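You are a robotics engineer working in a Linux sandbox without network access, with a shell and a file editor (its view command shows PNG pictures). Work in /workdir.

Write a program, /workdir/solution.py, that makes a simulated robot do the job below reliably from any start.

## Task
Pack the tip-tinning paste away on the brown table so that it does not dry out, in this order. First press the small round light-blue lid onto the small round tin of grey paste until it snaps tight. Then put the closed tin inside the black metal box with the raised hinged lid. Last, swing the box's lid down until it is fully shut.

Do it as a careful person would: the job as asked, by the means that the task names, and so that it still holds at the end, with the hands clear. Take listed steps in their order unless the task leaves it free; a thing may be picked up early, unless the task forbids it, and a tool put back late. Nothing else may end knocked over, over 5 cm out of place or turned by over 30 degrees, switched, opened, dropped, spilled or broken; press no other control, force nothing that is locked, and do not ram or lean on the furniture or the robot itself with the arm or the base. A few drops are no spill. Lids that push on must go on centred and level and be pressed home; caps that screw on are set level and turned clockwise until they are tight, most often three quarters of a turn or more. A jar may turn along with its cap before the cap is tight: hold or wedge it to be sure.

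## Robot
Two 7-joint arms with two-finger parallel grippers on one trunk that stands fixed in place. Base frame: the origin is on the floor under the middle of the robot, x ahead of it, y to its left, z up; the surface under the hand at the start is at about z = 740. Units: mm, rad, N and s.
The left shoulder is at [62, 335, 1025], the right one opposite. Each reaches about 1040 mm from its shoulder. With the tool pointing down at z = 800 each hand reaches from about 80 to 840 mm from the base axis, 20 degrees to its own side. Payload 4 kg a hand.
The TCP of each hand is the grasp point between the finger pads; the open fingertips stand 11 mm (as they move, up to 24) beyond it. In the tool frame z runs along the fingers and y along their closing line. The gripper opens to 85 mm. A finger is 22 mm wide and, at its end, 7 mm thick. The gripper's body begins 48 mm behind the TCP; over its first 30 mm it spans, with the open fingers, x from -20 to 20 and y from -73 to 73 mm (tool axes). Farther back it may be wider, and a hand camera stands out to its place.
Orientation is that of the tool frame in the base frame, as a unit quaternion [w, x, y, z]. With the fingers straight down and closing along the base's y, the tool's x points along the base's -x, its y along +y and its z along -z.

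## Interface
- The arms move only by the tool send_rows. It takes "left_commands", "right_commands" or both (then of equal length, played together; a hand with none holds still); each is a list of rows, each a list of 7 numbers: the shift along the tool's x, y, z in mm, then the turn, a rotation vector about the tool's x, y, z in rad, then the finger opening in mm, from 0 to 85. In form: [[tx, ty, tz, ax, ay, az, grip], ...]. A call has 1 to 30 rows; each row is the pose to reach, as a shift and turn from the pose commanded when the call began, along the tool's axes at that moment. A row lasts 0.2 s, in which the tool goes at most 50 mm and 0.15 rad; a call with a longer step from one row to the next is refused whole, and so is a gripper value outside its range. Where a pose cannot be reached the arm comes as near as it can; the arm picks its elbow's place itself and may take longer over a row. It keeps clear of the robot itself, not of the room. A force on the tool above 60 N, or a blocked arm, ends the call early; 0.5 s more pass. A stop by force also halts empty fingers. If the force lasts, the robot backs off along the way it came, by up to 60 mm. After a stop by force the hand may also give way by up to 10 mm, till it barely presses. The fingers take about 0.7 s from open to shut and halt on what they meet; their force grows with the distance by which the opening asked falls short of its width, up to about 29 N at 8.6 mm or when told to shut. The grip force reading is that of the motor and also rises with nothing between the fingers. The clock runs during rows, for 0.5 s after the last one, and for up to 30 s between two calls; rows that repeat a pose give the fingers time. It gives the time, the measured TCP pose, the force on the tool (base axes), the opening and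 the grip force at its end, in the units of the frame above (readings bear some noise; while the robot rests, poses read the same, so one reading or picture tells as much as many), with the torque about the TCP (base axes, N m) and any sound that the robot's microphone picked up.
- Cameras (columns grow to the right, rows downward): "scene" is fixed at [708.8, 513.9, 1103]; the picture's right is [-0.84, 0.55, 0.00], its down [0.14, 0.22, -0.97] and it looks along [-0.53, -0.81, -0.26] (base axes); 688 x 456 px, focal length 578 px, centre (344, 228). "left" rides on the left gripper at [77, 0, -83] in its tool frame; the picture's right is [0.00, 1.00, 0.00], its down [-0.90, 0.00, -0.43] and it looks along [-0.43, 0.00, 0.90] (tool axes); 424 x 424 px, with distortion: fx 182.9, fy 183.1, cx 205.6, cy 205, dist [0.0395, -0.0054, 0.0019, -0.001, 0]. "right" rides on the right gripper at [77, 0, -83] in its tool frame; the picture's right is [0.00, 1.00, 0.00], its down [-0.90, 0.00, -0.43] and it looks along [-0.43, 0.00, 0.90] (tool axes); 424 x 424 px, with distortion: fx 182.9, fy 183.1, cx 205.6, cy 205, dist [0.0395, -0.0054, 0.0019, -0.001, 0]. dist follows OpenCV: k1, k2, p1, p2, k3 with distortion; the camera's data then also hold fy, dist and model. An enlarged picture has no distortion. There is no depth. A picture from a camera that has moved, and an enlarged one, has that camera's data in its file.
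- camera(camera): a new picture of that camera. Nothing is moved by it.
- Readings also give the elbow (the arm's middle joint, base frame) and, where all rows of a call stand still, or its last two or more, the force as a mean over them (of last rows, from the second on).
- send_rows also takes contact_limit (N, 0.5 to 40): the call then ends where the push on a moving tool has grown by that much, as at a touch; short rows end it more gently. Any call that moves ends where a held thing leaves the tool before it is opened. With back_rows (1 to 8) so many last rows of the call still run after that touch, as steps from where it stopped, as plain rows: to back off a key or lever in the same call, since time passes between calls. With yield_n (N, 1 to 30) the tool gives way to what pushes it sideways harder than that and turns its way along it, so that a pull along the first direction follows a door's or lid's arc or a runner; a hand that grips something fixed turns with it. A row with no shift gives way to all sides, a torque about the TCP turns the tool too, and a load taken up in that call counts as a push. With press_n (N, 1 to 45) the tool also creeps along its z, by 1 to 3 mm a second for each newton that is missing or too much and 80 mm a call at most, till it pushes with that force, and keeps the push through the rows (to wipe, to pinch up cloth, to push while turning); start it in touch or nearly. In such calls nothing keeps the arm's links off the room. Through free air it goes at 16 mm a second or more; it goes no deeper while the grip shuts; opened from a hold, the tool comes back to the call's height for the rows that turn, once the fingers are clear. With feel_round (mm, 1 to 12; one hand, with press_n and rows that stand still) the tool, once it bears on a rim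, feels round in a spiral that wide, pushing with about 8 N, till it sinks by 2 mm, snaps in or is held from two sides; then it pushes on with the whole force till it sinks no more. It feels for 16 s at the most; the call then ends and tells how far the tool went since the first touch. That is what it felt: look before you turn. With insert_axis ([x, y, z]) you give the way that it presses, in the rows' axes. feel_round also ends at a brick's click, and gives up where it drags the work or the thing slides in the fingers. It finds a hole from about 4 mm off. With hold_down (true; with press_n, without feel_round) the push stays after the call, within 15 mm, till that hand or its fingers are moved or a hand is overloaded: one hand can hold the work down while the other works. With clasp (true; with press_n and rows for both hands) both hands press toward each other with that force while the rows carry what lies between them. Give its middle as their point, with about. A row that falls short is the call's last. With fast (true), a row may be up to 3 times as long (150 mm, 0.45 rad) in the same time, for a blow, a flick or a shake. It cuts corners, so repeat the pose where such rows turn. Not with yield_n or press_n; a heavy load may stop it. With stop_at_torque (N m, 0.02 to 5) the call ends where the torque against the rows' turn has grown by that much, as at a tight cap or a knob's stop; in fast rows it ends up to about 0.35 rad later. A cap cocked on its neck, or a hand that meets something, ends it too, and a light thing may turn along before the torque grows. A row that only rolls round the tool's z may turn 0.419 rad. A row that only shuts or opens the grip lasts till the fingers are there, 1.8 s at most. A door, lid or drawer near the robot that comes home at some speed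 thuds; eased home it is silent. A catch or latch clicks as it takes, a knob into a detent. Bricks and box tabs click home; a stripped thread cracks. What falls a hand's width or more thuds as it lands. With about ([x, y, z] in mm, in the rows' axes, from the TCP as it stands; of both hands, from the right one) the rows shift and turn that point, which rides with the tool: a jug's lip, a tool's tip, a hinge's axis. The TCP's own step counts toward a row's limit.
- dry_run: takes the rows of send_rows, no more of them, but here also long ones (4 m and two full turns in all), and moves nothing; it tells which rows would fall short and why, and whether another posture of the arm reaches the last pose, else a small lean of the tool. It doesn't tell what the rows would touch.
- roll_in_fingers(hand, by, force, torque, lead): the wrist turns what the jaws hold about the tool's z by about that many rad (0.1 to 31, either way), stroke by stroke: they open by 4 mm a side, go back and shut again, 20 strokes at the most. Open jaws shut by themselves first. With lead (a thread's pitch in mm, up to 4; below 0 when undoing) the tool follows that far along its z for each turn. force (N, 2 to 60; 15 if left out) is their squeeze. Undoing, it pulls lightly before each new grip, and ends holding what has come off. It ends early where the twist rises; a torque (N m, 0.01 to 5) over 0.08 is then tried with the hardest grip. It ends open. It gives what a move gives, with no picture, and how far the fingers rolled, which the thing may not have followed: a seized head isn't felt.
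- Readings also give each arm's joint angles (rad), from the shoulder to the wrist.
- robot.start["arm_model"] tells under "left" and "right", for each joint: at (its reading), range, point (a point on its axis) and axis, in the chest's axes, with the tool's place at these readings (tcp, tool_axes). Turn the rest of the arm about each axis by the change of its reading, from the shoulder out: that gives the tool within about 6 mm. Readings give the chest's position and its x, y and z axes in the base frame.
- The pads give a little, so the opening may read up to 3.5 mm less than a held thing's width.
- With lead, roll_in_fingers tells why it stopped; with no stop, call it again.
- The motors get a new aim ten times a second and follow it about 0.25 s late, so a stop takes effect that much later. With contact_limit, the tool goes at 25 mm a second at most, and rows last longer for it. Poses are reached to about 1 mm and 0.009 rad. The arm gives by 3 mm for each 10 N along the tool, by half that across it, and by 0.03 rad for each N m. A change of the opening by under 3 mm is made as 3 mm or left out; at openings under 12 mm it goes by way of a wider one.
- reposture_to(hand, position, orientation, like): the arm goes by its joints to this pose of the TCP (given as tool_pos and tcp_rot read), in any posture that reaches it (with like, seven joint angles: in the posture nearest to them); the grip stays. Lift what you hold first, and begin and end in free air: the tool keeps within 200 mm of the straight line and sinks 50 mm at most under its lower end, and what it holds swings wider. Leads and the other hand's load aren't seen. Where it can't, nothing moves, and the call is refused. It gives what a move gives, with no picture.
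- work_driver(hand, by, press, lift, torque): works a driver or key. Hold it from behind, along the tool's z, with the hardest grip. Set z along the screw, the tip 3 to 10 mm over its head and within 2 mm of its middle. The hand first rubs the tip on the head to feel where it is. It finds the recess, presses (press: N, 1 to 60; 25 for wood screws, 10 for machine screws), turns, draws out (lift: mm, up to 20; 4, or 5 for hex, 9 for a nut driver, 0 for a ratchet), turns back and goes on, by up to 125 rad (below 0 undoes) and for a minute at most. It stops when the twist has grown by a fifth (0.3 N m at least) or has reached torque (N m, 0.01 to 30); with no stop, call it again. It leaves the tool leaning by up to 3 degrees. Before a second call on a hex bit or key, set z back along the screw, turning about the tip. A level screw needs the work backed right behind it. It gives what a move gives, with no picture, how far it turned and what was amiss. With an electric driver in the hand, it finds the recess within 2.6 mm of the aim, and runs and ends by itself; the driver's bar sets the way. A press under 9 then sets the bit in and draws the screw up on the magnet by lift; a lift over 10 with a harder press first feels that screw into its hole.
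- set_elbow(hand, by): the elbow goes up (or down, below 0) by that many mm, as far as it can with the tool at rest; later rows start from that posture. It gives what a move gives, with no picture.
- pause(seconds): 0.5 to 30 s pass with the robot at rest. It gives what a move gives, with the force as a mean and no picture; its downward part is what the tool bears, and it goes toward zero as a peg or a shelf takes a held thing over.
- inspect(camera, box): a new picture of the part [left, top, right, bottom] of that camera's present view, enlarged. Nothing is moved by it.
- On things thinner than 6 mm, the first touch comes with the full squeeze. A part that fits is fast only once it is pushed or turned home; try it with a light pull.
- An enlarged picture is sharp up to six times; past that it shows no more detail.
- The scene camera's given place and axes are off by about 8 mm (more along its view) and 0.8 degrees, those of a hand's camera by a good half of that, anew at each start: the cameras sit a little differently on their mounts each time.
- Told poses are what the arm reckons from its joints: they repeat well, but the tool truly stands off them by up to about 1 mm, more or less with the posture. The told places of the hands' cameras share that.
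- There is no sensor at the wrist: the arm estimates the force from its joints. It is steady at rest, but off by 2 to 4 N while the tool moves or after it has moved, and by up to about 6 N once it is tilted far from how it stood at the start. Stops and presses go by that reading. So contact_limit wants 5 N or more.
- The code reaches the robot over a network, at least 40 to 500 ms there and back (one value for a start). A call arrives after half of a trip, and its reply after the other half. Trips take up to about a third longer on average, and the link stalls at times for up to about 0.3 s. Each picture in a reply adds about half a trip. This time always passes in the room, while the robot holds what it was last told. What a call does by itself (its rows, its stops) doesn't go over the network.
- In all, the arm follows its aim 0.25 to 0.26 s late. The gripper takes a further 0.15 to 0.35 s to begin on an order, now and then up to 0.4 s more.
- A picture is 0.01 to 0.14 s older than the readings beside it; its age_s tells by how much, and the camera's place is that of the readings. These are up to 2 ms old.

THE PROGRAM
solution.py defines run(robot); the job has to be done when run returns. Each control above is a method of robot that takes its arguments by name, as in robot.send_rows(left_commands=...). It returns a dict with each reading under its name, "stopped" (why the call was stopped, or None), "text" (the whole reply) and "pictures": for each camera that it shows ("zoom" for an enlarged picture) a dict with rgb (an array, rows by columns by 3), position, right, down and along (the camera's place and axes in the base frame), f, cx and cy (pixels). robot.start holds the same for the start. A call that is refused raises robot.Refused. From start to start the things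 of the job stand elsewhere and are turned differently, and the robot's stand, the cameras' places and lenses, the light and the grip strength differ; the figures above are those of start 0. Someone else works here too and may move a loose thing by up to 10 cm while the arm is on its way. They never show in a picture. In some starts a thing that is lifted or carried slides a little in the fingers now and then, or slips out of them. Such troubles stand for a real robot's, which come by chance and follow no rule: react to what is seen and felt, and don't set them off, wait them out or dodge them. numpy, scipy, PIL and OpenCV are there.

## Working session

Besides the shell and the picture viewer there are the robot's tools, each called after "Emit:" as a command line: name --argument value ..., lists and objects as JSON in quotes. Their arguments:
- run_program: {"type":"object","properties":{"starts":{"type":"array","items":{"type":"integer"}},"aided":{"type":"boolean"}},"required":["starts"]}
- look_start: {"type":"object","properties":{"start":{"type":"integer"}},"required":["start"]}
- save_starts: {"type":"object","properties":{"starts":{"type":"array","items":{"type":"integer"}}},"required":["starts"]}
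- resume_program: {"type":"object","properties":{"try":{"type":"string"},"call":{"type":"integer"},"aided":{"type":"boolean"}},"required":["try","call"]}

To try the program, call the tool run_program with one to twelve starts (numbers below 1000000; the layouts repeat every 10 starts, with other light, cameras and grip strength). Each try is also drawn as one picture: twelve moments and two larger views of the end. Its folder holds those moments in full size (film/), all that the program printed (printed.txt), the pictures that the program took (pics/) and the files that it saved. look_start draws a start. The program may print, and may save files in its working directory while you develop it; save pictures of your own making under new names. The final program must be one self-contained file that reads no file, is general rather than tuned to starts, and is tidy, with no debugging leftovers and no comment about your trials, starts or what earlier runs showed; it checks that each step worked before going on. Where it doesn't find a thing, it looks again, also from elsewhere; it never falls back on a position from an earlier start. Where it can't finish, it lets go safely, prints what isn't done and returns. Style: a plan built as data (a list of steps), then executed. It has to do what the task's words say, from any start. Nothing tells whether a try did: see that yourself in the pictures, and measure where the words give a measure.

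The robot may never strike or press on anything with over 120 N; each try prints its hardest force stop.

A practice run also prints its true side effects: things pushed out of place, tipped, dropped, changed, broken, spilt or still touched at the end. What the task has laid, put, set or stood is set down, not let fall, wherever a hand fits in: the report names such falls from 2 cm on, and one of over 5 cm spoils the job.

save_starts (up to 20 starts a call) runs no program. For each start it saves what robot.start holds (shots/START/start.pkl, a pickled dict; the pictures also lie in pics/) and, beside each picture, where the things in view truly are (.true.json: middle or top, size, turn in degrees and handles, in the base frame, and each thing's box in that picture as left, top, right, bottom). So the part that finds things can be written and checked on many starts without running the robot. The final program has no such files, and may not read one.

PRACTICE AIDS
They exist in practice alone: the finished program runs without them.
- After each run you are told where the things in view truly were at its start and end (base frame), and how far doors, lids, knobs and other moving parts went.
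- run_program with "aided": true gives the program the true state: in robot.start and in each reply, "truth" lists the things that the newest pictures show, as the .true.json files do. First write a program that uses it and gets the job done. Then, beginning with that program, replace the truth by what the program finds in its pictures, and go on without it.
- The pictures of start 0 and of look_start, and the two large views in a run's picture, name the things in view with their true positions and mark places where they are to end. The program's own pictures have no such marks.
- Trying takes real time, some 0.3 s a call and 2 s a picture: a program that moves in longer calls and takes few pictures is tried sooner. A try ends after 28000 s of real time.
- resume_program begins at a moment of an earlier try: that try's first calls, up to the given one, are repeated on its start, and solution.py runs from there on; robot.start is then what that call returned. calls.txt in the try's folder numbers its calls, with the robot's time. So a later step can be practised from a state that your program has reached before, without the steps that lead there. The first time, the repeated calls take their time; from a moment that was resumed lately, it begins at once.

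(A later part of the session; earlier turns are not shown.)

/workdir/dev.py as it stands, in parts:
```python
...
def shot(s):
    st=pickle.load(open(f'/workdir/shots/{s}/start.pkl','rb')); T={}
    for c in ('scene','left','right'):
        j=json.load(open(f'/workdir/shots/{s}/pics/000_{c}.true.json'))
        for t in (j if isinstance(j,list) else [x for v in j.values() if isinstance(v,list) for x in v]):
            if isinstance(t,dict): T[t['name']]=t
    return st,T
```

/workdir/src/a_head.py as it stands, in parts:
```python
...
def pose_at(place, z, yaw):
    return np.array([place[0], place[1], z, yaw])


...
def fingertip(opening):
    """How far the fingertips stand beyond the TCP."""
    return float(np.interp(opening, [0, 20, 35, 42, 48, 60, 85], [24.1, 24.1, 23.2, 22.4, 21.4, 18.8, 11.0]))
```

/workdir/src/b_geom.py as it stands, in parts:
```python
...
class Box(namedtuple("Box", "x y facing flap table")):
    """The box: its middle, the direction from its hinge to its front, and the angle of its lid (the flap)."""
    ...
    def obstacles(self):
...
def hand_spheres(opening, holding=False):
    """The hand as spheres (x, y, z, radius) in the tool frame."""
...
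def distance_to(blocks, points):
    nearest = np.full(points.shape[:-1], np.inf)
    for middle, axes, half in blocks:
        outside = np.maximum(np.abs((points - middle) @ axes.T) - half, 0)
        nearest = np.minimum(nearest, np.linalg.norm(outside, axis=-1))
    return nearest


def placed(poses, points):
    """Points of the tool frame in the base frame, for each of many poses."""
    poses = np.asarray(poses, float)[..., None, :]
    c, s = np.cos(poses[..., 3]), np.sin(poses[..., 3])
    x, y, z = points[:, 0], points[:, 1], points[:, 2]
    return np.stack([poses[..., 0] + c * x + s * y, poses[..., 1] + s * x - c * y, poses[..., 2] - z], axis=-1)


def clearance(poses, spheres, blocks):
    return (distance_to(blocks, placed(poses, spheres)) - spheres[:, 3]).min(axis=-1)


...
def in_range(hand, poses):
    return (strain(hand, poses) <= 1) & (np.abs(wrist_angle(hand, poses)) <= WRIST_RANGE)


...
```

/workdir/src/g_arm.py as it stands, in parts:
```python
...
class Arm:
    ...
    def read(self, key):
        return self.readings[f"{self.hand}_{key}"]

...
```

```bash
cd /workdir && cat src/i_steps.py src/z_log.py; cat mk.sh
```

```text
# ---------------------------------------------------------------- the steps

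# The lid sinks over the tin's rim only within about a millimetre. These aims, in the tool's x and y,
# are tried in turn; they lean away from the camera, as the rim's glint seems nearer than the rim.
SEAT_AIMS = [(-0.6, -0.1), (-1.1, -0.1), (-0.1, -0.1), (-0.6, -0.6), (-0.6, 0.4)]
SNAP_FORCES = (12, 17, 22, 28, 36, 45)
LATCH_FORCES = (6, 9, 13, 18, 25, 34, 45)


def find_lid_and_tin(job):
    job.survey({"lid", "tin"})


def pick_up_lid(job):
    arm = job.use_hand_for(job.tops["lid"], job.tops["tin"])
    if not job.pick_up(arm.pose[3]):
        raise Trouble("the lid has to be laid flat and taken anew")


def bring_lid_to_tin(job):
    """Stop just short of the tin, so that the camera sees it past the held lid."""
    arm = job.arm

    def peek_pose():
        tin, low = job.tops["tin"], job.table + job.hang
        peeks = [[pose_at(tin - PEEK * heading(yaw), low + CARRY_LIFT, yaw)] for yaw in YAWS]
        options = np.concatenate([peeks, job.columns([tin], low + TIN_HEIGHT - 3)], axis=1)
        return job.choose(options, hand_spheres(RELEASE, holding=True), job.box.obstacles(), arm.pose[3])[0]

    for _ in range(3):
        job.hand_over_if_far(job.tops["tin"])
        job.carry(peek_pose)
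        tin = arm.camera.sight("tin", job.tops["tin"], reach=18)
        if tin:
            job.tops["tin"] = job.free_spot = tin.top
            return
        if not job.locate_round_things(job.look(), {"tin"}):
            break
    raise Trouble("the tin is not where it was")


def seat_lid(job):
    """Lower the lid centred onto the tin; if it stands on the rim, lift it, look again and aim anew."""
    arm, yaw = job.arm, job.arm.pose[3]
    for aim in SEAT_AIMS:
        height = job.table + job.hang + CARRY_LIFT
        peek = pose_at(job.tops["tin"] - PEEK * heading(yaw), height, yaw)
        if apart(peek, arm.pose) > 8:
            arm.go(arm.above(height), peek, step=15)
        hold = job.watch_hold()
        if not hold or abs(hold[0][0]) > 5 or hold[1] > np.radians(2.5):
            raise Trouble("the lid doesn't sit straight in the fingers")
        offset, rim = hold[0], job.table + job.hang + TIN_HEIGHT
        tin = job.measure("tin")
        place = tin.view.on_plane(tin.top, UP * (rim - offset[2] - LID_HEIGHT)) + tool_axes(yaw) @ ((*aim, 0) - offset)
        arm.go(pose_at(place, height, yaw), step=15)
        arm.creep(pose_at(place, rim + 3.5, yaw))
        felt = arm.touch(pose_at(place, rim - 6, yaw), step=1.0)
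        job.check_hold()
        if felt and arm.pose[2] < rim - 0.7:
            return
    raise Trouble("the lid doesn't find the tin")


def snap_lid(job):
    """Press while the lid is held; if it slides up between the fingers, press on its middle with their tips."""
    arm, seat = job.arm, job.arm.pose
    if arm.press_until("snap", SNAP_FORCES):
        job.done.add(CLOSED)
    elif arm.holding and arm.pose[2] > seat[2] - 2:
        raise Trouble("the lid doesn't snap")
    arm.set_opening(RELEASE)
    job.tops["lid"] = np.append(arm.pose[:2], job.table + CLOSED_HEIGHT)
    arm.go(arm.above(job.table + CLOSE_UP), step=15)
    if CLOSED not in job.done:
        top, home = level_lid(job), job.table + CLOSED_HEIGHT + fingertip(SHUT)
        arm.set_opening(SHUT)
        arm.creep(pose_at(top, job.table + CLOSE_UP, seat[3]), pose_at(top, home + 10, seat[3]))
        if not (arm.touch(pose_at(top, home - 2, seat[3]), step=1.0) and arm.press_until("snap", SNAP_FORCES)):
            raise Trouble("the lid doesn't snap")
        job.done.add(CLOSED)
        arm.go(arm.above(job.table + CLOSE_UP), step=15)
        arm.set_opening(RELEASE)


def level_lid(job):
    """Look at the lid on the tin; gives the middle of its top."""
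    lid = job.measure("lid")
    if tilt_of(lid.normal) > np.radians(5) or lid.top[2] < job.table + TIN_HEIGHT:
        job.done.discard(CLOSED)
        raise Trouble("the lid doesn't lie level on the tin")
    return lid.top


def find_closed_tin(job):
    job.survey({"lid"})


def spot_in_box(job):
    """The pose for setting the tin down in the box, with room to the walls and the flap."""
    box = job.box
    places = [box.middle + box.front * ahead + box.side * aside for ahead in (0, 8, 16) for aside in (-14, 0, 14)]
    options = job.columns(places, job.table + BOX_FLOOR + fingertip(RELEASE) + 2)
    off_middle = 0.15 * apart(options[:, 0], box.middle)
    return job.choose(options, hand_spheres(RELEASE, holding=True), box.obstacles(), job.arm.pose[3], off_middle)[0]


def pick_up_tin(job):
    if not job.box.contains(job.tops["lid"]):
        arm = job.use_hand_for(job.tops["lid"], job.box.middle)
        job.pick_up(spot_in_box(job)[3] if strain(arm.hand, job.box.middle) < 1 else arm.pose[3])


def set_tin_into_box(job):
    if job.arm.holding:
        job.hand_over_if_far(job.box.middle + job.box.front * 8)
        job.carry(lambda: spot_in_box(job))
        job.lower_and_release(job.table + BOX_FLOOR)


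def check_tin_in_box(job):
    top = job.tops["lid"]
    if apart(job.arm.pose, top) > 20:
        arm = job.use_hand_for(top, top)
        options = np.array([[pose_at(top, job.hover, yaw)] for yaw in YAWS])
        arm.fly(job.choose(options, hand_spheres(SHUT), [], arm.pose[3])[0], job.hover)
        job.check_camera()
    job.watch_box()
    top = job.measure("lid", reach=16).top
    if not job.box.contains(top) or top[2] > job.table + BOX_HEIGHT - 8:
        raise Trouble("the tin is not in the box")


def swing_poses(box, yaw):
    """The fingertips' way: down behind the flap, then round the hinge till the flap lies on its catch."""
    angles = np.append(np.arange(box.flap + 0.1, 0.2, -0.09), 0.17)
    arc = [box.hinge + box.front * (85 * np.cos(a) - 11) + UP * (85 * np.sin(a) + fingertip(SHUT)) for a in angles]
    behind = arc[0] - box.front * 14 * np.sin(angles[0]) + UP * 14 * max(np.cos(angles[0]), 0)
    return np.array([pose_at(point, point[2], yaw) for point in (behind, *arc)])


def swing_flap(job):
    job.survey(set(), flaps=[100.0, 65.0, 30.0, 0.0])
    way = swing_poses(job.box, 0.0)
    if strain(job.arm.hand, way).max() > 1:
        job.use_hand_for(way[0], way[-1])
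    arm = job.arm
    arm.set_opening(SHUT)
    for _ in range(4):
        options = np.array([swing_poses(job.box, yaw) for yaw in YAWS])
        askew = 20 * np.abs(np.sin(YAWS - job.box.facing))
        way = job.choose(options, hand_spheres(SHUT), [], arm.pose[3], askew)
        arm.fly(pose_at(way[0], job.hover, way[0, 3]), job.hover)
        if job.watch_box():
            continue
        arm.creep(way[0])
        if not job.watch_box():
            arm.go(*way[1:], step=10)
            return
    raise Trouble("the box doesn't stay in one place")


def latch_flap(job):
    arm = job.arm
    job.watch_box(flaps=[0.0, 30.0, 65.0, 100.0])
    box, yaw = job.box, arm.pose[3]
    if box.flap > np.radians(25):
        raise Trouble("the box's lid is still up")
    spot, home = box.hinge + box.front * 80, box.hinge[2] + FLAP_THICKNESS + fingertip(SHUT)
    arm.creep(pose_at(spot, arm.pose[2], yaw))
    if not arm.touch(pose_at(spot, home - 4, yaw)):
        raise Trouble("the fingers have missed the box's lid")
    clicked = arm.press_until("click", LATCH_FORCES)
    if arm.pose[2] > home + (2.5 if clicked else 1.0):
        raise Trouble("the box's lid doesn't latch")


# Each stage is a goal and the steps that lead to it. After a setback the stage begins again.
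PLAN = [
    (CLOSED, [find_lid_and_tin, pick_up_lid, bring_lid_to_tin, seat_lid, snap_lid, level_lid]),
    (STOWED, [find_closed_tin, pick_up_tin, set_tin_into_box, check_tin_in_box]),
    (SHUT_AWAY, [swing_flap, latch_flap]),
]
MOST_SETBACKS = 20


def run(robot):
    job = Job(robot)
    for goal, steps in PLAN:
        while goal not in job.done and job.setbacks < MOST_SETBACKS:
            try:
                job.clear_hands()
                for step in steps:
                    step(job)
                job.done.add(goal)
            except (Trouble, robot.Refused) as trouble:
                job.setbacks += 1
                print(f"setback: {trouble}")
    try:
        job.clear_hands()
    except (Trouble, robot.Refused) as trouble:
        print(f"the hand could not be cleared: {trouble}")
    for goal, _ in PLAN:
        print(f"done: {goal}" if goal in job.done else f"NOT done: {goal}")


import traceback as _tb, time as _time
_LOG = open('log.txt', 'w')
def _log(*a): print(*a, file=_LOG, flush=True)
def _f(v):
    if isinstance(v, Sighting): return f'S({_f(v.top)} r{v.ring.radius} seen {v.seen:.2f} tilt {np.degrees(np.arccos(min(v.normal[2],1))):.1f})'
    if isinstance(v, Box): return f'Box({v.x:.1f},{v.y:.1f},{np.degrees(v.facing):.1f},{np.degrees(v.flap):.1f})'
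    if isinstance(v, np.ndarray): return str(np.round(v, 2).tolist()) if v.size < 9 else f'<{v.shape} {np.round(v.reshape(-1,v.shape[-1])[0],2).tolist()}>'
    if isinstance(v, (tuple, list)): return '(' + ', '.join(_f(x) for x in v) + ')'
    if isinstance(v, float): return f'{v:.3f}'
    return str(v)
_send = Arm.send
def _s(self, steps, **o):
    r = _send(self, steps, **o); p = self.pose
    _log(f"  {self.hand[0]} t={self.readings['t']} n={len(steps)} {o or ''} p={_f(p[:3])} yaw={np.degrees(p[3]):.0f} Fz={self.read('ft_force')[2]} w={self.read('gripper_width')} g={self.read('grasp_force')} {'ELY %d' % self.read('elbow')[1] if self.read('elbow')[1] > 390 else ''} {self.sounds.strip()} {'touch' if r and 'as was asked' in r else (r or '')[:200]}")
    return r
Arm.send = _s
def _wrap(owner, name, extra=None):
    fn = getattr(owner, name) if owner else globals()[name]
    def w(*a, **k):
        try: r = fn(*a, **k)
        except Trouble as e: _log(f'{name} TROUBLE {e}'); raise
        _log(f'{name} -> {_f(r)}', extra(*a) if extra else ''); return r
    setattr(owner, name, w) if owner else globals().__setitem__(name, w)
_wrap(None, 'identify', lambda v, g: _f(g))
_wrap(HandCamera, 'sight', lambda c, n, *a: n); _wrap(HandCamera, 'check_mount', lambda c, *a: _f(c.mount_error))
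_wrap(Job, 'watch_hold', lambda j: f'hang {j.hang:.1f}'); _wrap(Job, 'locate_box', lambda j, *a: f'{_f(j.box)} doubt {j.box_doubt:.1f} merits {sorted(np.round(_M,2).tolist())[::-1][:5]} {_M.clear() or ""}')
_M = []; _fit = fit_box
def fit_box(*a):
    r = _fit(*a); _M.append(r.merit); return r
_choose = Job.choose
def _c(self, options, spheres, blocks, *a):
    r = _choose(self, options, spheres, blocks, *a); _log('choose', _f(r[0]), 'room', _f(clearance(r, spheres, blocks).min())); return r
Job.choose = _c
def _step(fn):
    def w(job):
        _log('==', fn.__name__)
        try: fn(job)
        except Exception as e: _log('!!', fn.__name__, repr(e), [f.name for f in _tb.extract_tb(e.__traceback__) if f.name not in ('w','_c')][1:]); raise
    return w
PLAN = [(g, [_step(s) for s in steps]) for g, steps in PLAN]
cd /workdir; cat src/[a-i]_*.py > solution.py; if [ "$1" != final ]; then cat src/z_log.py >> solution.py; fi; if [ -n "$2" ]; then cat $2 >> solution.py; fi; python3 -m pyflakes solution.py 2>/dev/null; python3 -c "import ast;ast.parse(open('solution.py').read())"; wc -l solution.py
```

```bash
cd /workdir && cat src/c_view.py src/d_ring.py src/e_spots.py src/f_box.py
```

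```text
# ---------------------------------------------------------------- pictures

class View:
    """A picture with its camera. The mount error is a shift and a turn in the camera's own axes."""

    def __init__(self, picture, mount_error=np.zeros(6)):
        self.picture = picture
        self.colours = np.log(np.asarray(picture["rgb"], np.float32) + 8)
        self.told_position = np.array(picture["position"], float)
        self.told_axes = np.array([picture["right"], picture["down"], picture["along"]], float)
        self.position = self.told_position + mount_error[:3] @ self.told_axes
        self.axes = Rotation.from_rotvec(mount_error[3:]).as_matrix().T @ self.told_axes
        self.size = np.array(self.colours.shape[1::-1])

    def project(self, points):
        """Pixels of points; those that the lens doesn't reach land far outside the picture."""
        picture = self.picture
        local = (points - self.position) @ self.axes.T
        depth = np.maximum(local[..., 2], 1e-3)
        x, y = np.clip(local[..., 0] / depth, -1.8, 1.8), np.clip(local[..., 1] / depth, -1.8, 1.8)
        k1, k2, p1, p2, k3 = picture.get("dist", np.zeros(5))
        r2 = x * x + y * y
        radial = 1 + r2 * (k1 + r2 * (k2 + r2 * k3))
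        u = x * radial + 2 * p1 * x * y + p2 * (r2 + 2 * x * x)
        v = y * radial + p1 * (r2 + 2 * y * y) + 2 * p2 * x * y
        return np.stack([picture["cx"] + picture["f"] * u, picture["cy"] + picture.get("fy", picture["f"]) * v], -1)

    def shows(self, pixels, border=0):
        return ((pixels >= border) & (pixels <= self.size - 1 - border)).all(axis=-1)

    def sample(self, image, points):
        """The image's values at a two-dimensional array of points."""
        pixels = self.project(points).astype(np.float32)
        return cv2.remap(image, pixels, None, cv2.INTER_LINEAR, borderMode=cv2.BORDER_REPLICATE)

    def on_plane(self, points, origin, normal=UP):
        """Where the camera's rays through these points meet a plane."""
        rays = points - self.position
        return self.position + rays * ((origin - self.position) @ normal / (rays @ normal))[..., None]

    def pixel_size(self, point):
        return (point - self.position) @ self.axes[2] / self.picture["f"]


def level_grid(middle, half, step):
    offsets = np.arange(-round(half / step), round(half / step) + 1) * step
    x, y = np.meshgrid(offsets, offsets)
    return middle + np.stack([x, y, np.zeros_like(x)], axis=-1)


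def blur(image, sigma):
    return cv2.GaussianBlur(image, (0, 0), sigma)


# ---------------------------------------------------------------- round things

# A ring on top of a thing: its radius, the mix of log colours that shows it best, the distance at
# which it is compared with both sides, how it stands out, and by how much at the least.
Ring = namedtuple("Ring", "radius mix gap contrast faint")
LABEL_EDGE = Ring(13.5, (1.0, 0.0, -0.5), 0.5, lambda inner, on, outer: outer - inner, 0.05)
GLARE_EDGE = Ring(16.6, (0.0, 0.0, 1.0), 0.7, lambda inner, on, outer: inner - outer, 0.25)
TIN_RIM = Ring(15.1, (0.0, 0.3, 0.7), 0.9, lambda inner, on, outer: on - np.maximum(inner, outer), 0.04)

# Tilts, as turns about x and y, from which the search for a ring starts.
LEVEL = [(0.0, 0.0)]
TILTS = [(0.16 * a, 0.16 * b) for a, b in product(range(-3, 4), repeat=2) if a * a + b * b <= 10]

# The middle of a thing's top, its upward normal, the ring that was fitted and the share of it that was seen.
Sighting = namedtuple("Sighting", "top normal ring seen view")


def ring_image(view, ring, near):
    return blur(view.colours @ np.float32(ring.mix), max(0.5, 0.18 / view.pixel_size(near)))


def tilt_frame(tilt):
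    return Rotation.from_rotvec([*tilt, 0]).as_matrix()


def flatter_twins(tilts, to_camera):
    """A ring looks the same at two tilts, mirrored in the line of sight; keep those nearer to level."""
    sight = to_camera / np.linalg.norm(to_camera)
    normals = [tilt_frame(tilt)[:, 2] for tilt in tilts]
    return [tilt for tilt, normal in zip(tilts, normals) if normal[2] >= normal @ sight * sight[2] - 1e-9]


def search_ring(view, image, ring, guess, reach, rise, tilts):
    """The middle and tilt of the best ring within reach of the guess, and up to rise above or below it."""
    step, coarse = 0.25, 2 if len(tilts) == 1 else 3
    count = coarse * int(reach / step / coarse)
    spread = min(rise / (view.position[2] - guess[2]) + 0.01, 0.14)
    patch = view.sample(image, level_grid(guess, reach + 2 * ring.radius, step))
    shifted = sliding_window_view(patch, (2 * count + 1,) * 2)[..., ::coarse, ::coarse]
    gaps = np.array([-1, 0, 1]) * max(ring.gap * coarse / 2, 1.5 * view.pixel_size(guess))
    radii = ring.radius * (1 + np.linspace(-spread, spread, 3 + int(2 * spread * ring.radius / (0.18 * coarse))))
    best = (-np.inf,)
    for tilt, radius in product(flatter_twins(tilts, view.position - guess), radii):
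        points = guess + (radius + gaps)[:, None, None] * circle(40) @ tilt_frame(tilt).T
        cells = np.clip(np.round((view.on_plane(points, guess) - guess) / step) + len(shifted) // 2, 0, len(shifted) - 1)
        sides = shifted[cells[..., 1].astype(int), cells[..., 0].astype(int)]
        votes = np.tanh(ring.contrast(*sides) / (3 * ring.faint)).sum(axis=0)
        best = max(best, (votes.max(), radius, *np.unravel_index(votes.argmax(), votes.shape), *tilt))
    _, radius, row, column, *tilt = best
    found = guess + np.array([coarse * column - count, coarse * row - count, 0]) * step
    return np.append(view.position + (found - view.position) * ring.radius / radius, tilt)


def fit_ring(view, ring, guess, reach, rise, tilts=None):
    """Find a ring near the guess: level, or free to tilt from one of the tilts on. Its size tells its distance."""
    image = ring_image(view, ring, guess)
    gap = max(ring.gap, 1.5 * view.pixel_size(guess))
    state = search_ring(view, image, ring, guess, reach, rise, tilts or LEVEL)
    tight = max(0.12, 0.5 * view.pixel_size(guess))

    def misses(values, points):
        on_plane = view.on_plane(points, values[:3], tilt_frame(values[3:])[:, 2])
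        return np.linalg.norm(on_plane - values[:3], axis=1) - ring.radius

    def residuals(values, points):
        loose = [(values[2] - guess[2]) / rise, *(values[3:] / (1.0 if tilts else 1e-3))]
        return np.append(misses(values, points) / tight, loose)

    for window in (1.6, 0.9, 0.6) if tilts else (1.0, 0.6):
        outward = circle(360) @ tilt_frame(state[3:]).T
        radii = ring.radius + np.arange(-window, window + 0.01, 0.04)
        sides = [view.sample(image, state[:3] + outward[:, None] * (radii + k * gap)[:, None]) for k in (-1, 0, 1)]
        response = ring.contrast(*(side.reshape(72, 5, -1).mean(axis=1) for side in sides))
        peak = response.max(axis=1)
        crest = np.maximum(response - 0.7 * peak[:, None], 0) + 1e-9
        points = state[:3] + outward[2::5] * (crest @ radii / crest.sum(axis=1))[:, None]
        points = points[(peak > ring.faint) & view.shows(view.project(points), 3)]
        state = least_squares(residuals, state, args=(points,), loss="cauchy", x_scale=[1, 1, 1, 0.05, 0.05]).x
    seen = np.sum(np.abs(misses(state, points)) < 2 * tight) / 72
    return Sighting(state[:3], tilt_frame(state[3:])[:, 2], ring, seen, view)


def top_colour(sighting):
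    """The log colour within the ring."""
    points = sighting.top + np.linspace(2, 12, 11)[:, None, None] * circle(36)
    return np.median(sighting.view.sample(sighting.view.colours, points), axis=(0, 1))


def sight_tin(view, guess, reach, rise):
    rim = fit_ring(view, TIN_RIM, guess, reach, rise)
    return rim if rim.seen >= 0.68 else None


def sight_lid(view, guess, reach, rise):
    """The lid by its label, level or tilted; where glare whitens the label, by its outline."""
    level = fit_ring(view, LABEL_EDGE, guess, reach, rise)
    if level.seen >= 0.85:
        return level
    edge = fit_ring(view, GLARE_EDGE, guess, reach, rise)
    if edge.seen >= 0.85 and top_colour(edge).min() > np.log(190):
        return edge
    tilted = fit_ring(view, LABEL_EDGE, guess, reach, rise, TILTS)
    return tilted if tilted.seen >= 0.78 else None


SIGHT = {"lid": sight_lid, "tin": sight_tin}


def identify(view, guess):
    """Whether the spot is the open tin or the lid, as (name, sighting); else (None, None)."""
    tin = sight_tin(view, guess, 12, 28)
    if tin:
        red, _, blue = top_colour(tin)
        if blue - red < 0.35 and red < np.log(215):
            return "tin", tin
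    lid = sight_lid(view, guess, 12, 28)
    if lid:
        red, _, blue = top_colour(lid)
        if 2 * blue - red > np.log(190):
            return "lid", lid
    return None, None


def round_spots(view, table):
    """Places in reach where a small round patch is bluer than its calm surroundings, as (score, place)."""
    step = 2.0
    grid = level_grid(np.array([480.0, 0.0, table + 8]), 560, step)[:, 120:-120]
    blueness = view.sample(view.colours, grid) @ np.float32([-1.0, 0.0, 1.0])
    offsets = level_grid(np.zeros(3), 30, step)
    radius = np.linalg.norm(offsets, axis=-1)
    sector = np.round(np.arctan2(offsets[..., 1], offsets[..., 0]) / (np.pi / 4)) % 8

    def means(mask):
        return cv2.filter2D(blueness, -1, np.float32(mask / mask.sum()))

    inside = np.sort([means((radius < 13) & (sector // 2 == k)) for k in range(4)], axis=0)
    around = np.sort([means((radius > 21) & (radius < 29) & (sector == k)) for k in range(8)], axis=0)
    clutter = around[6] - around[0] + 0.5 * (inside[3] - inside[0])
    score = (inside[:2].mean(axis=0) - around[5]) / (0.08 + clutter)
    score *= view.shows(view.project(grid), 1) & in_reach(grid)
    peaks = (score == ndimage.maximum_filter(score, 15)) & (score > 0.2)
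    return list(zip(score[peaks], grid[peaks]))


# ---------------------------------------------------------------- the box in pictures

# A fitted box, how well the pictures bear it out, how far its place may be off, and each camera's slip.
BoxFit = namedtuple("BoxFit", "box merit doubt slips")


class BoxView:
    """A view prepared for the box: how unlike black metal each pixel is, or NaN where the robot is in the way."""

    def __init__(self, view, robot_spheres, doubt):
        self.view, self.doubt = view, doubt
        red, _, blue = np.moveaxis(blur(view.colours, 0.7), -1, 0)
        hidden = np.pad(np.zeros(np.subtract(red.shape, 4), np.uint8), 2, constant_values=1)
        for *middle, radius in robot_spheres:
            ray = middle - view.position
            if ray @ view.axes[2] > max(radius, 0.3 * np.linalg.norm(ray)):
                rim = middle + circle(16)[:, :2] @ np.linalg.svd(ray[None])[2][1:] * (1.1 * radius + 6)
                cv2.fillConvexPoly(hidden, np.int32(view.project(rim)), 1)
        warmth = np.where(hidden, np.nan, red - blue)
        of_table = view.sample(warmth, level_grid(np.array([480.0, 0.0, TABLE_GUESS]), 300, 10))
        warmth -= np.nanpercentile(np.append(of_table, 0.4), 60)
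        coloured = np.clip(np.maximum(1.25 + warmth / 0.3, (-0.75 - warmth) / 0.2), 0, 1)
        bright = np.clip((np.maximum(red, blue) - np.log(36)) / np.log(4), 0, 1)
        self.image = np.float32(coloured + bright) / 2

    def read(self, points):
        return self.view.sample(self.image, points)


def edge_pattern(count):
    """Points along the edges of a cube and of a square, each with the axis along which its edge runs."""
    shares = (2 * np.arange(count) + 1) / count - 1
    cube = [(np.roll([share, a, b], k), k) for k in range(3) for a in (-1, 1) for b in (-1, 1) for share in shares]
    square = [((*np.roll([share, a], k), 0), k) for k in range(2) for a in (-1, 1) for share in shares]
    return [tuple(map(np.array, zip(*shape))) for shape in (cube, square)]


FEW_EDGE_POINTS, MANY_EDGE_POINTS = edge_pattern(2), edge_pattern(8)


def box_edges(box, pattern):
    """Points along the edges of the box and its flap, and the edges' directions."""
    parts = [(middle + (points * half) @ axes, axes[runs])
             for (middle, axes, half), (points, runs) in zip((box.body_block(), box.flap_block()), pattern)]
    return [np.concatenate(column) for column in zip(*parts)]


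def outline(box, eyes, pattern, gap):
    """Edge points, the outward direction at each as seen from the eyes, and which of them are on the outline."""
    points, directions = box_edges(box, pattern)
    eyes = eyes[..., None, :]
    across = np.cross(points - eyes, directions)
    across /= np.linalg.norm(across, axis=-1, keepdims=True) + 1e-6

    def covered(targets):
        hit = False
        for middle, axes, half in (box.body_block(), box.flap_block()):
            origin, rays = (eyes - middle) @ axes.T, (targets - eyes) @ axes.T + 1e-6
            meet, spread = -origin / rays, half / np.abs(rays)
            hit = hit | ((meet - spread).max(axis=-1) < (meet + spread).min(axis=-1))
        return hit

    outward = covered(points - gap * across).astype(int) - covered(points + gap * across)
    return points, across * outward[..., None], outward != 0


def search_box(views, places, facings, flaps, table):
    """For each facing and flap angle the box at its best place, best first."""
    found = []
    for shape in (Box(0.0, 0.0, facing, flap, table) for facing in facings for flap in flaps):
        score = np.zeros(len(places))
        for seen in views:
            points, outward, on_outline = outline(shape, seen.view.position - places, FEW_EDGE_POINTS, 13.0)
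            points = points + places[:, None]
            contrast = seen.read(points + 13 * outward) - seen.read(points - 13 * outward)
            usable = on_outline & np.isfinite(contrast)
            score += np.where(usable, contrast - 0.15, 0).sum(axis=1) / np.maximum(on_outline.sum(axis=1), 1)
        x, y, _ = places[score.argmax()]
        found.append((-score.max(), shape._replace(x=x, y=y)))
    return [box for _, box in sorted(found)]


def match_outline(seen, box, points, window):
    """For the box's edge points in a view: the edges found near them, and what the picture says of each."""
    _, outward, on_outline = outline(box, seen.view.position, MANY_EDGE_POINTS, 2.0)
    tolerance = max(1.2, seen.view.pixel_size(box.middle))
    offsets = np.linspace(-window, window, 41)
    lines, side = points[:, None] + outward[:, None] * offsets[:, None], 1.5 * tolerance * outward[:, None]
    inside = seen.read(lines - side)
    contrast = (seen.read(lines + side) - inside) * (1 - 0.4 * (offsets / window) ** 2)
    visible = on_outline & np.isfinite(contrast).all(axis=1)
    contrast = np.nan_to_num(contrast)
    found = visible & (contrast.max(axis=1) > 0.1)
    return SimpleNamespace(targets=lines[np.arange(len(lines)), contrast.argmax(axis=1)][found], found=found,
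                           outward=outward[found] / tolerance, visible=visible.sum(), length=max(on_outline.sum(), 1),
                           not_dark=np.sum(visible & (inside.min(axis=1) > 0.65)))


def fit_box(views, guess):
    """Draw a guess onto the edges in the pictures; each camera may sit a little off its reckoned place."""
    state = prior = np.append(guess[:4], np.zeros(6 * len(views)))
    loose = np.concatenate([[60, 60, 0.5, 0.3], *(seen.doubt for seen in views)])

    def edge_points(values):
        points = box_edges(Box(*values[:4], guess.table), MANY_EDGE_POINTS)[0]
        return [points + slip[:3] @ seen.view.axes + np.cross(slip[3:] @ seen.view.axes, points - seen.view.position)
                for seen, slip in zip(views, values[4:].reshape(-1, 6))]

    def misses(values, matches):
        return [np.sum((points[match.found] - match.targets) * match.outward, axis=1)
                for points, match in zip(edge_points(values), matches)]

    def residuals(values, matches, softness):
        miss = np.concatenate(misses(values, matches)) / softness
        return np.append(0.5 * np.sign(miss) * np.sqrt(np.log1p(miss ** 2)), (values - prior) / loose)

    for window in (22, 14, 8, 5):
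        box = Box(*state[:4], guess.table)
        matches = [match_outline(seen, box, points, window) for seen, points in zip(views, edge_points(state))]
        solved = least_squares(residuals, state, args=(matches, max(1, window / 8)), x_scale=loose, max_nfev=10)
        state = solved.x
    merit = sum((0.8 * np.sum(np.abs(miss) < 1.5) - 0.3 * match.visible - match.not_dark) / match.length
                for miss, match in zip(misses(state, matches), matches))
    spread = np.linalg.inv(solved.jac.T @ solved.jac)
    return BoxFit(Box(*state[:4], guess.table), merit, np.sqrt(spread[0, 0] + spread[1, 1]), state[4:].reshape(-1, 6))


def tool_frame(readings, hand):
    w, x, y, z = readings[f"{hand}_tcp_rot"]
    return np.array(readings[f"{hand}_tool_pos"], float), Rotation.from_quat([x, y, z, w]).as_matrix()


def robot_spheres(readings):
    """Both arms as spheres (x, y, z, radius) in the base frame."""
    spheres = []
    for hand in HANDS:
        position, axes = tool_frame(readings, hand)
        opening = readings[f"{hand}_gripper_width"]
        own = hand_spheres(opening, holding=abs(opening - 2 * LID_RADIUS) < 4)
        spheres += list(np.column_stack([position + own[:, :3] @ axes.T, own[:, 3]]))
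        joints = [position - 200 * axes[:, 2], position - 300 * axes[:, 2], readings[f"{hand}_elbow"], SHOULDER[hand]]
        spheres += [(*point, 62) for a, b in zip(joints, joints[1:]) for point in np.linspace(a, b, 8)]
    return spheres
```

```bash
cd /workdir && ls runs/010_start28 runs/010_start28/pics | head -30; ls shots shots/8; cat shots/8/*scene*.true.json 2>/dev/null | head -80; cat dev.py dl.py
```

```text
runs/010_start28:
calls.txt
film
film.png
log.txt
pics
printed.txt
solution.py

runs/010_start28/pics:
000_left.json
000_left.png
000_right.json
000_right.png
000_scene.json
000_scene.png
001_left.json
001_left.png
002_right.json
002_right.png
003_scene.json
003_scene.png
004_zoom.json
004_zoom.png
005_zoom.json
005_zoom.png
009_left.json
009_left.png
010_right.json
010_right.png
shots:
0
1
10
11
12
13
14
15
16
17
18
19
2
3
4
5
6
7
8
9

shots/8:
pics
start.pkl
import glob
for f in sorted(glob.glob('/workdir/src/[a-f]_*.py')): exec(compile(open(f).read(),f,'exec'))
from dl import *
import time,sys,json
def shot(s):
    st=pickle.load(open(f'/workdir/shots/{s}/start.pkl','rb')); T={}
    for c in ('scene','left','right'):
        j=json.load(open(f'/workdir/shots/{s}/pics/000_{c}.true.json'))
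        for t in (j if isinstance(j,list) else [x for v in j.values() if isinstance(v,list) for x in v]):
            if isinstance(t,dict): T[t['name']]=t
    return st,T
import pickle,glob,numpy as np
from PIL import Image, ImageDraw
def load(run): return pickle.load(open(f'/workdir/runs/{run}/data.pkl','rb'))
RUNS=sorted(p.split('/')[-2] for p in glob.glob('/workdir/runs/00[56]*/data.pkl'))
def sheet(ims,labels,out,cols=4,size=None):
    ims=[Image.fromarray(np.asarray(i).astype(np.uint8)) for i in ims]
    if size: ims=[i.resize((size,int(size*i.height/i.width)),Image.LANCZOS) for i in ims]
    w=max(i.width for i in ims);h=max(i.height for i in ims)
    m=Image.new('RGB',(w*min(cols,len(ims)),h*((len(ims)+cols-1)//cols)));d=ImageDraw.Draw(m)
    for k,i in enumerate(ims):
        m.paste(i,(k%cols*w,k//cols*h)); d.text((k%cols*w+3,k//cols*h+3),labels[k],fill=(255,255,0))
    m.save('/workdir/v/'+out)
```

View /workdir/runs/010_start28/film.png

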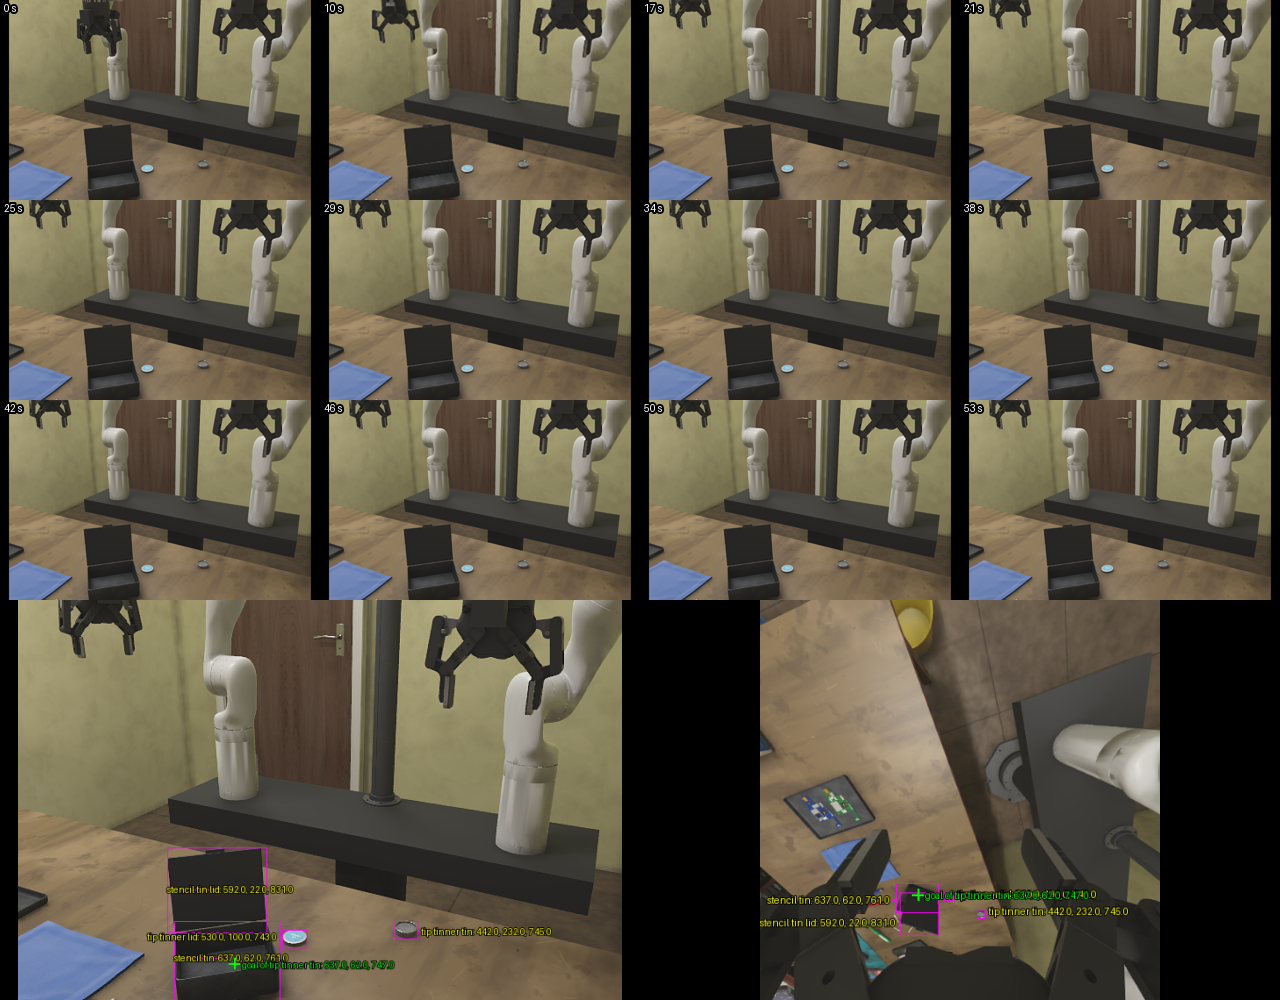

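```bash
cd /workdir && cat > t1.py <<'E'
exec(open('dev.py').read())
for s in range(20):
    st,T=shot(s)
    print(s,{k:(np.round(v.get('middle',v.get('top')),0).tolist(),v.get('turn')) for k,v in T.items() if 'tinn' in k or 'box' in k})
    if s==8: print(T)
E
python3 t1.py
```

```text
AttributeError: 'NoneType' object has no attribute 'rint'

The above exception was the direct cause of the following exception:

Traceback (most recent call last):
  File "/workdir/t1.py", line 4, in <module>
    print(s,{k:(np.round(v.get('middle',v.get('top')),0).tolist(),v.get('turn')) for k,v in T.items() if 'tinn' in k or 'box' in k})
                ~~~~~~~~^^^^^^^^^^^^^^^^^^^^^^^^^^^^^^^^
TypeError: loop of ufunc does not support argument 0 of type NoneType which has no callable rint method
```

```bash
cd /workdir && cat > t1.py <<'E'
exec(open('dev.py').read())
exec(open('src/g_arm.py').read());exec(open('src/h_job.py').read())
st,T=shot(8); print(T)
for box,top in [(Box(641,64,np.radians(42.2),np.radians(102.7),740),(533.4,98.9)),(Box(637,62,np.radians(42),np.radians(100),740),(530,100))]:
  for op in (50,46,42):
    yaws=np.radians(np.arange(-180,180,15.))
    hs=np.append(np.arange(740+fingertip(op),892,15),892)
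    o=np.array([[pose_at(top,z,y) for z in hs] for y in yaws])
    sp=hand_spheres(op)
    c=clearance(o,sp,box.obstacles()).min(axis=1)
    print(op,[(int(round(np.degrees(y))),round(v,1),int(r)) for y,v,r in zip(yaws,c,in_range('left',o).all(axis=1))])
    k=c.argmax(); d=distance_to(box.obstacles(),placed(o[k],sp))-sp[:,3]; i,j=np.unravel_index(d.argmin(),d.shape); print('  best',np.degrees(yaws[k]),hs[i],sp[j])
E
python3 t1.py; ls runs | grep -E "start(8|18)$"
```

```text
{'tip tinner tin': {'name': 'tip tinner tin', 'centre': [442.0, 232.0, 745.0], 'size': [31.0, 31.0, 10.0], 'yaw': 106.0, 'tilt': 0, 'foot_top_z': [740.0, 749.0], 'box': [359, 143, 380, 160]}, 'stencil tin': {'name': 'stencil tin', 'centre': [637.0, 62.0, 761.0], 'size': [120.0, 100.0, 42.0], 'yaw': 132.0, 'tilt': 0, 'foot_top_z': [740.0, 781.0], 'box': [237, 206, 307, 268]}, 'stencil tin lid': {'name': 'stencil tin lid', 'centre': [592.0, 22.0, 831.0], 'handles': [[585.0, 15.0, 883.0]], 'moves': 'turns', 'axis': [0.67, -0.75, 0.0], 'pivot': [600.0, 29.0, 782.0], 'now': 100.0, 'shut_open': [0.0, 110.0], 'box': [238, 212, 304, 273]}, 'tip tinner lid': {'name': 'tip tinner lid', 'centre': [530.0, 100.0, 743.0], 'size': [36.0, 35.0, 6.0], 'yaw': -90.0, 'tilt': 0, 'foot_top_z': [740.0, 746.0], 'box': [283, 186, 301, 200]}, 'cotton swab': {'name': 'cotton swab', 'centre': [738.0, 229.0, 742.0], 'size': [74.0, 4.0, 4.0], 'yaw': -138.0, 'tilt': 15, 'foot_top_z': [739.0, 745.0], 'box': [317, 257, 332, 273]}, 'microfibre cloth': {'name': 'microfibre cloth', 'centre': [753.0, -152.0, 743.0], 'corners': [[845.0, -242.0, 743.0], [841.0, -57.0, 743.0], [655.0, -59.0, 743.0], [659.0, -245.0, 743.0]], 'top_z': 745.0, 'own_corners': [[655.0, -59.0, 743.0], [659.0, -245.0, 743.0], [845.0, -242.0, 743.0], [841.0, -57.0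, 743.0]], 'lies_open': 1.0, 'box': [144, 239, 219, 296]}, 'higher capacity phone battery': {'name': 'higher capacity phone battery', 'centre': [688.0, 470.0, 742.0], 'size': [62.0, 80.0, 5.0], 'yaw': -121.0, 'tilt': 0, 'foot_top_z': [740.0, 745.0], 'box': [405, 240, 427, 266]}}
50 [(-180, np.float64(-10.1), 1), (-165, np.float64(-17.6), 1), (-150, np.float64(-19.0), 1), (-135, np.float64(-18.8), 1), (-120, np.float64(-10.0), 1), (-105, np.float64(-4.6), 1), (-90, np.float64(-5.0), 1), (-75, np.float64(-5.4), 1), (-60, np.float64(-24.0), 1), (-45, np.float64(-8.2), 1), (-30, np.float64(-3.4), 1), (-15, np.float64(-3.5), 1), (0, np.float64(-10.1), 1), (15, np.float64(-17.6), 1), (30, np.float64(-19.0), 1), (45, np.float64(-18.8), 1), (60, np.float64(-10.0), 1), (75, np.float64(-7.8), 1), (90, np.float64(-17.4), 1), (105, np.float64(-20.0), 1), (120, np.float64(-20.0), 1), (135, np.float64(-15.1), 0), (150, np.float64(-4.7), 0), (165, np.float64(-3.5), 0)]
  best -29.999999999999996 760.9666666666667 [   0.    0. -110.   42.]
46 [(-180, np.float64(-10.1), 1), (-165, np.float64(-18.3), 1), (-150, np.float64(-19.0), 1), (-135, np.float64(-18.8), 1), (-120, np.float64(-10.0), 1), (-105, np.float64(-4.8), 1), (-90, np.float64(-4.9), 1), (-75, np.float64(-5.5), 1), (-60, np.float64(-24.0), 1), (-45, np.float64(-8.0), 1), (-30, np.float64(-3.4), 1), (-15, np.float64(-3.5), 1), (0, np.float64(-10.1), 1), (15, np.float64(-18.3), 1), (30, np.float64(-19.0), 1), (45, np.float64(-18.8), 1), (60, np.float64(-10.0), 1), (75, np.float64(-7.6), 1), (90, np.float64(-16.8), 1), (105, np.float64(-19.9), 1), (120, np.float64(-20.0), 1), (135, np.float64(-14.9), 0), (150, np.float64(-4.5), 0), (165, np.float64(-3.5), 0)]
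  best -29.999999999999996 761.7333333333333 [   0.    0. -110.   42.]
42 [(-180, np.float64(-10.1), 1), (-165, np.float64(-17.7), 1), (-150, np.float64(-19.0), 1), (-135, np.float64(-18.8), 1), (-120, np.float64(-10.0), 1), (-105, np.float64(-5.0), 1), (-90, np.float64(-4.4), 1), (-75, np.float64(-5.7), 1), (-60, np.float64(-24.0), 1), (-45, np.float64(-7.9), 1), (-30, np.float64(-3.3), 1), (-15, np.float64(-3.5), 1), (0, np.float64(-10.1), 1), (15, np.float64(-17.7), 1), (30, np.float64(-19.0), 1), (45, np.float64(-18.8), 1), (60, np.float64(-10.0), 1), (75, np.float64(-7.5), 1), (90, np.float64(-16.9), 1), (105, np.float64(-19.8), 1), (120, np.float64(-20.0), 1), (135, np.float64(-14.8), 0), (150, np.float64(-4.4), 0), (165, np.float64(-3.5), 0)]
  best -29.999999999999996 762.4 [   0.    0. -110.   42.]
50 [(-180, np.float64(-8.2), 1), (-165, np.float64(-15.2), 1), (-150, np.float64(-19.0), 1), (-135, np.float64(-17.4), 1), (-120, np.float64(-8.5), 1), (-105, np.float64(-4.5), 1), (-90, np.float64(-4.7), 1), (-75, np.float64(-3.8), 1), (-60, np.float64(-22.7), 1), (-45, np.float64(-9.6), 1), (-30, np.float64(-2.5), 1), (-15, np.float64(-2.5), 1), (0, np.float64(-8.2), 1), (15, np.float64(-15.2), 1), (30, np.float64(-19.0), 1), (45, np.float64(-17.4), 1), (60, np.float64(-8.5), 1), (75, np.float64(-4.9), 1), (90, np.float64(-15.4), 1), (105, np.float64(-20.0), 1), (120, np.float64(-19.1), 1), (135, np.float64(-16.5), 0), (150, np.float64(-6.0), 0), (165, np.float64(-2.5), 0)]
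  best -29.999999999999996 760.9666666666667 [   0.    0. -110.   42.]
46 [(-180, np.float64(-8.2), 1), (-165, np.float64(-15.6), 1), (-150, np.float64(-19.0), 1), (-135, np.float64(-17.5), 1), (-120, np.float64(-9.1), 1), (-105, np.float64(-5.0), 1), (-90, np.float64(-4.2), 1), (-75, np.float64(-3.4), 1), (-60, np.float64(-22.9), 1), (-45, np.float64(-9.4), 1), (-30, np.float64(-2.4), 1), (-15, np.float64(-2.4), 1), (0, np.float64(-8.2), 1), (15, np.float64(-15.6), 1), (30, np.float64(-19.0), 1), (45, np.float64(-17.5), 1), (60, np.float64(-9.1), 1), (75, np.float64(-5.0), 1), (90, np.float64(-15.2), 1), (105, np.float64(-20.0), 1), (120, np.float64(-19.1), 1), (135, np.float64(-16.3), 0), (150, np.float64(-5.8), 0), (165, np.float64(-2.4), 0)]
  best -29.999999999999996 761.7333333333333 [   0.    0. -110.   42.]
42 [(-180, np.float64(-8.2), 1), (-165, np.float64(-15.3), 1), (-150, np.float64(-19.0), 1), (-135, np.float64(-17.5), 1), (-120, np.float64(-9.7), 1), (-105, np.float64(-5.0), 1), (-90, np.float64(-3.4), 1), (-75, np.float64(-3.1), 1), (-60, np.float64(-23.0), 1), (-45, np.float64(-9.3), 1), (-30, np.float64(-2.4), 1), (-15, np.float64(-2.4), 1), (0, np.float64(-8.2), 1), (15, np.float64(-15.3), 1), (30, np.float64(-19.0), 1), (45, np.float64(-17.5), 1), (60, np.float64(-9.7), 1), (75, np.float64(-5.0), 1), (90, np.float64(-14.9), 1), (105, np.float64(-20.0), 1), (120, np.float64(-19.2), 1), (135, np.float64(-16.2), 0), (150, np.float64(-5.7), 0), (165, np.float64(-2.4), 0)]
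  best -29.999999999999996 762.4 [   0.    0. -110.   42.]
005_start8
006_start8
```

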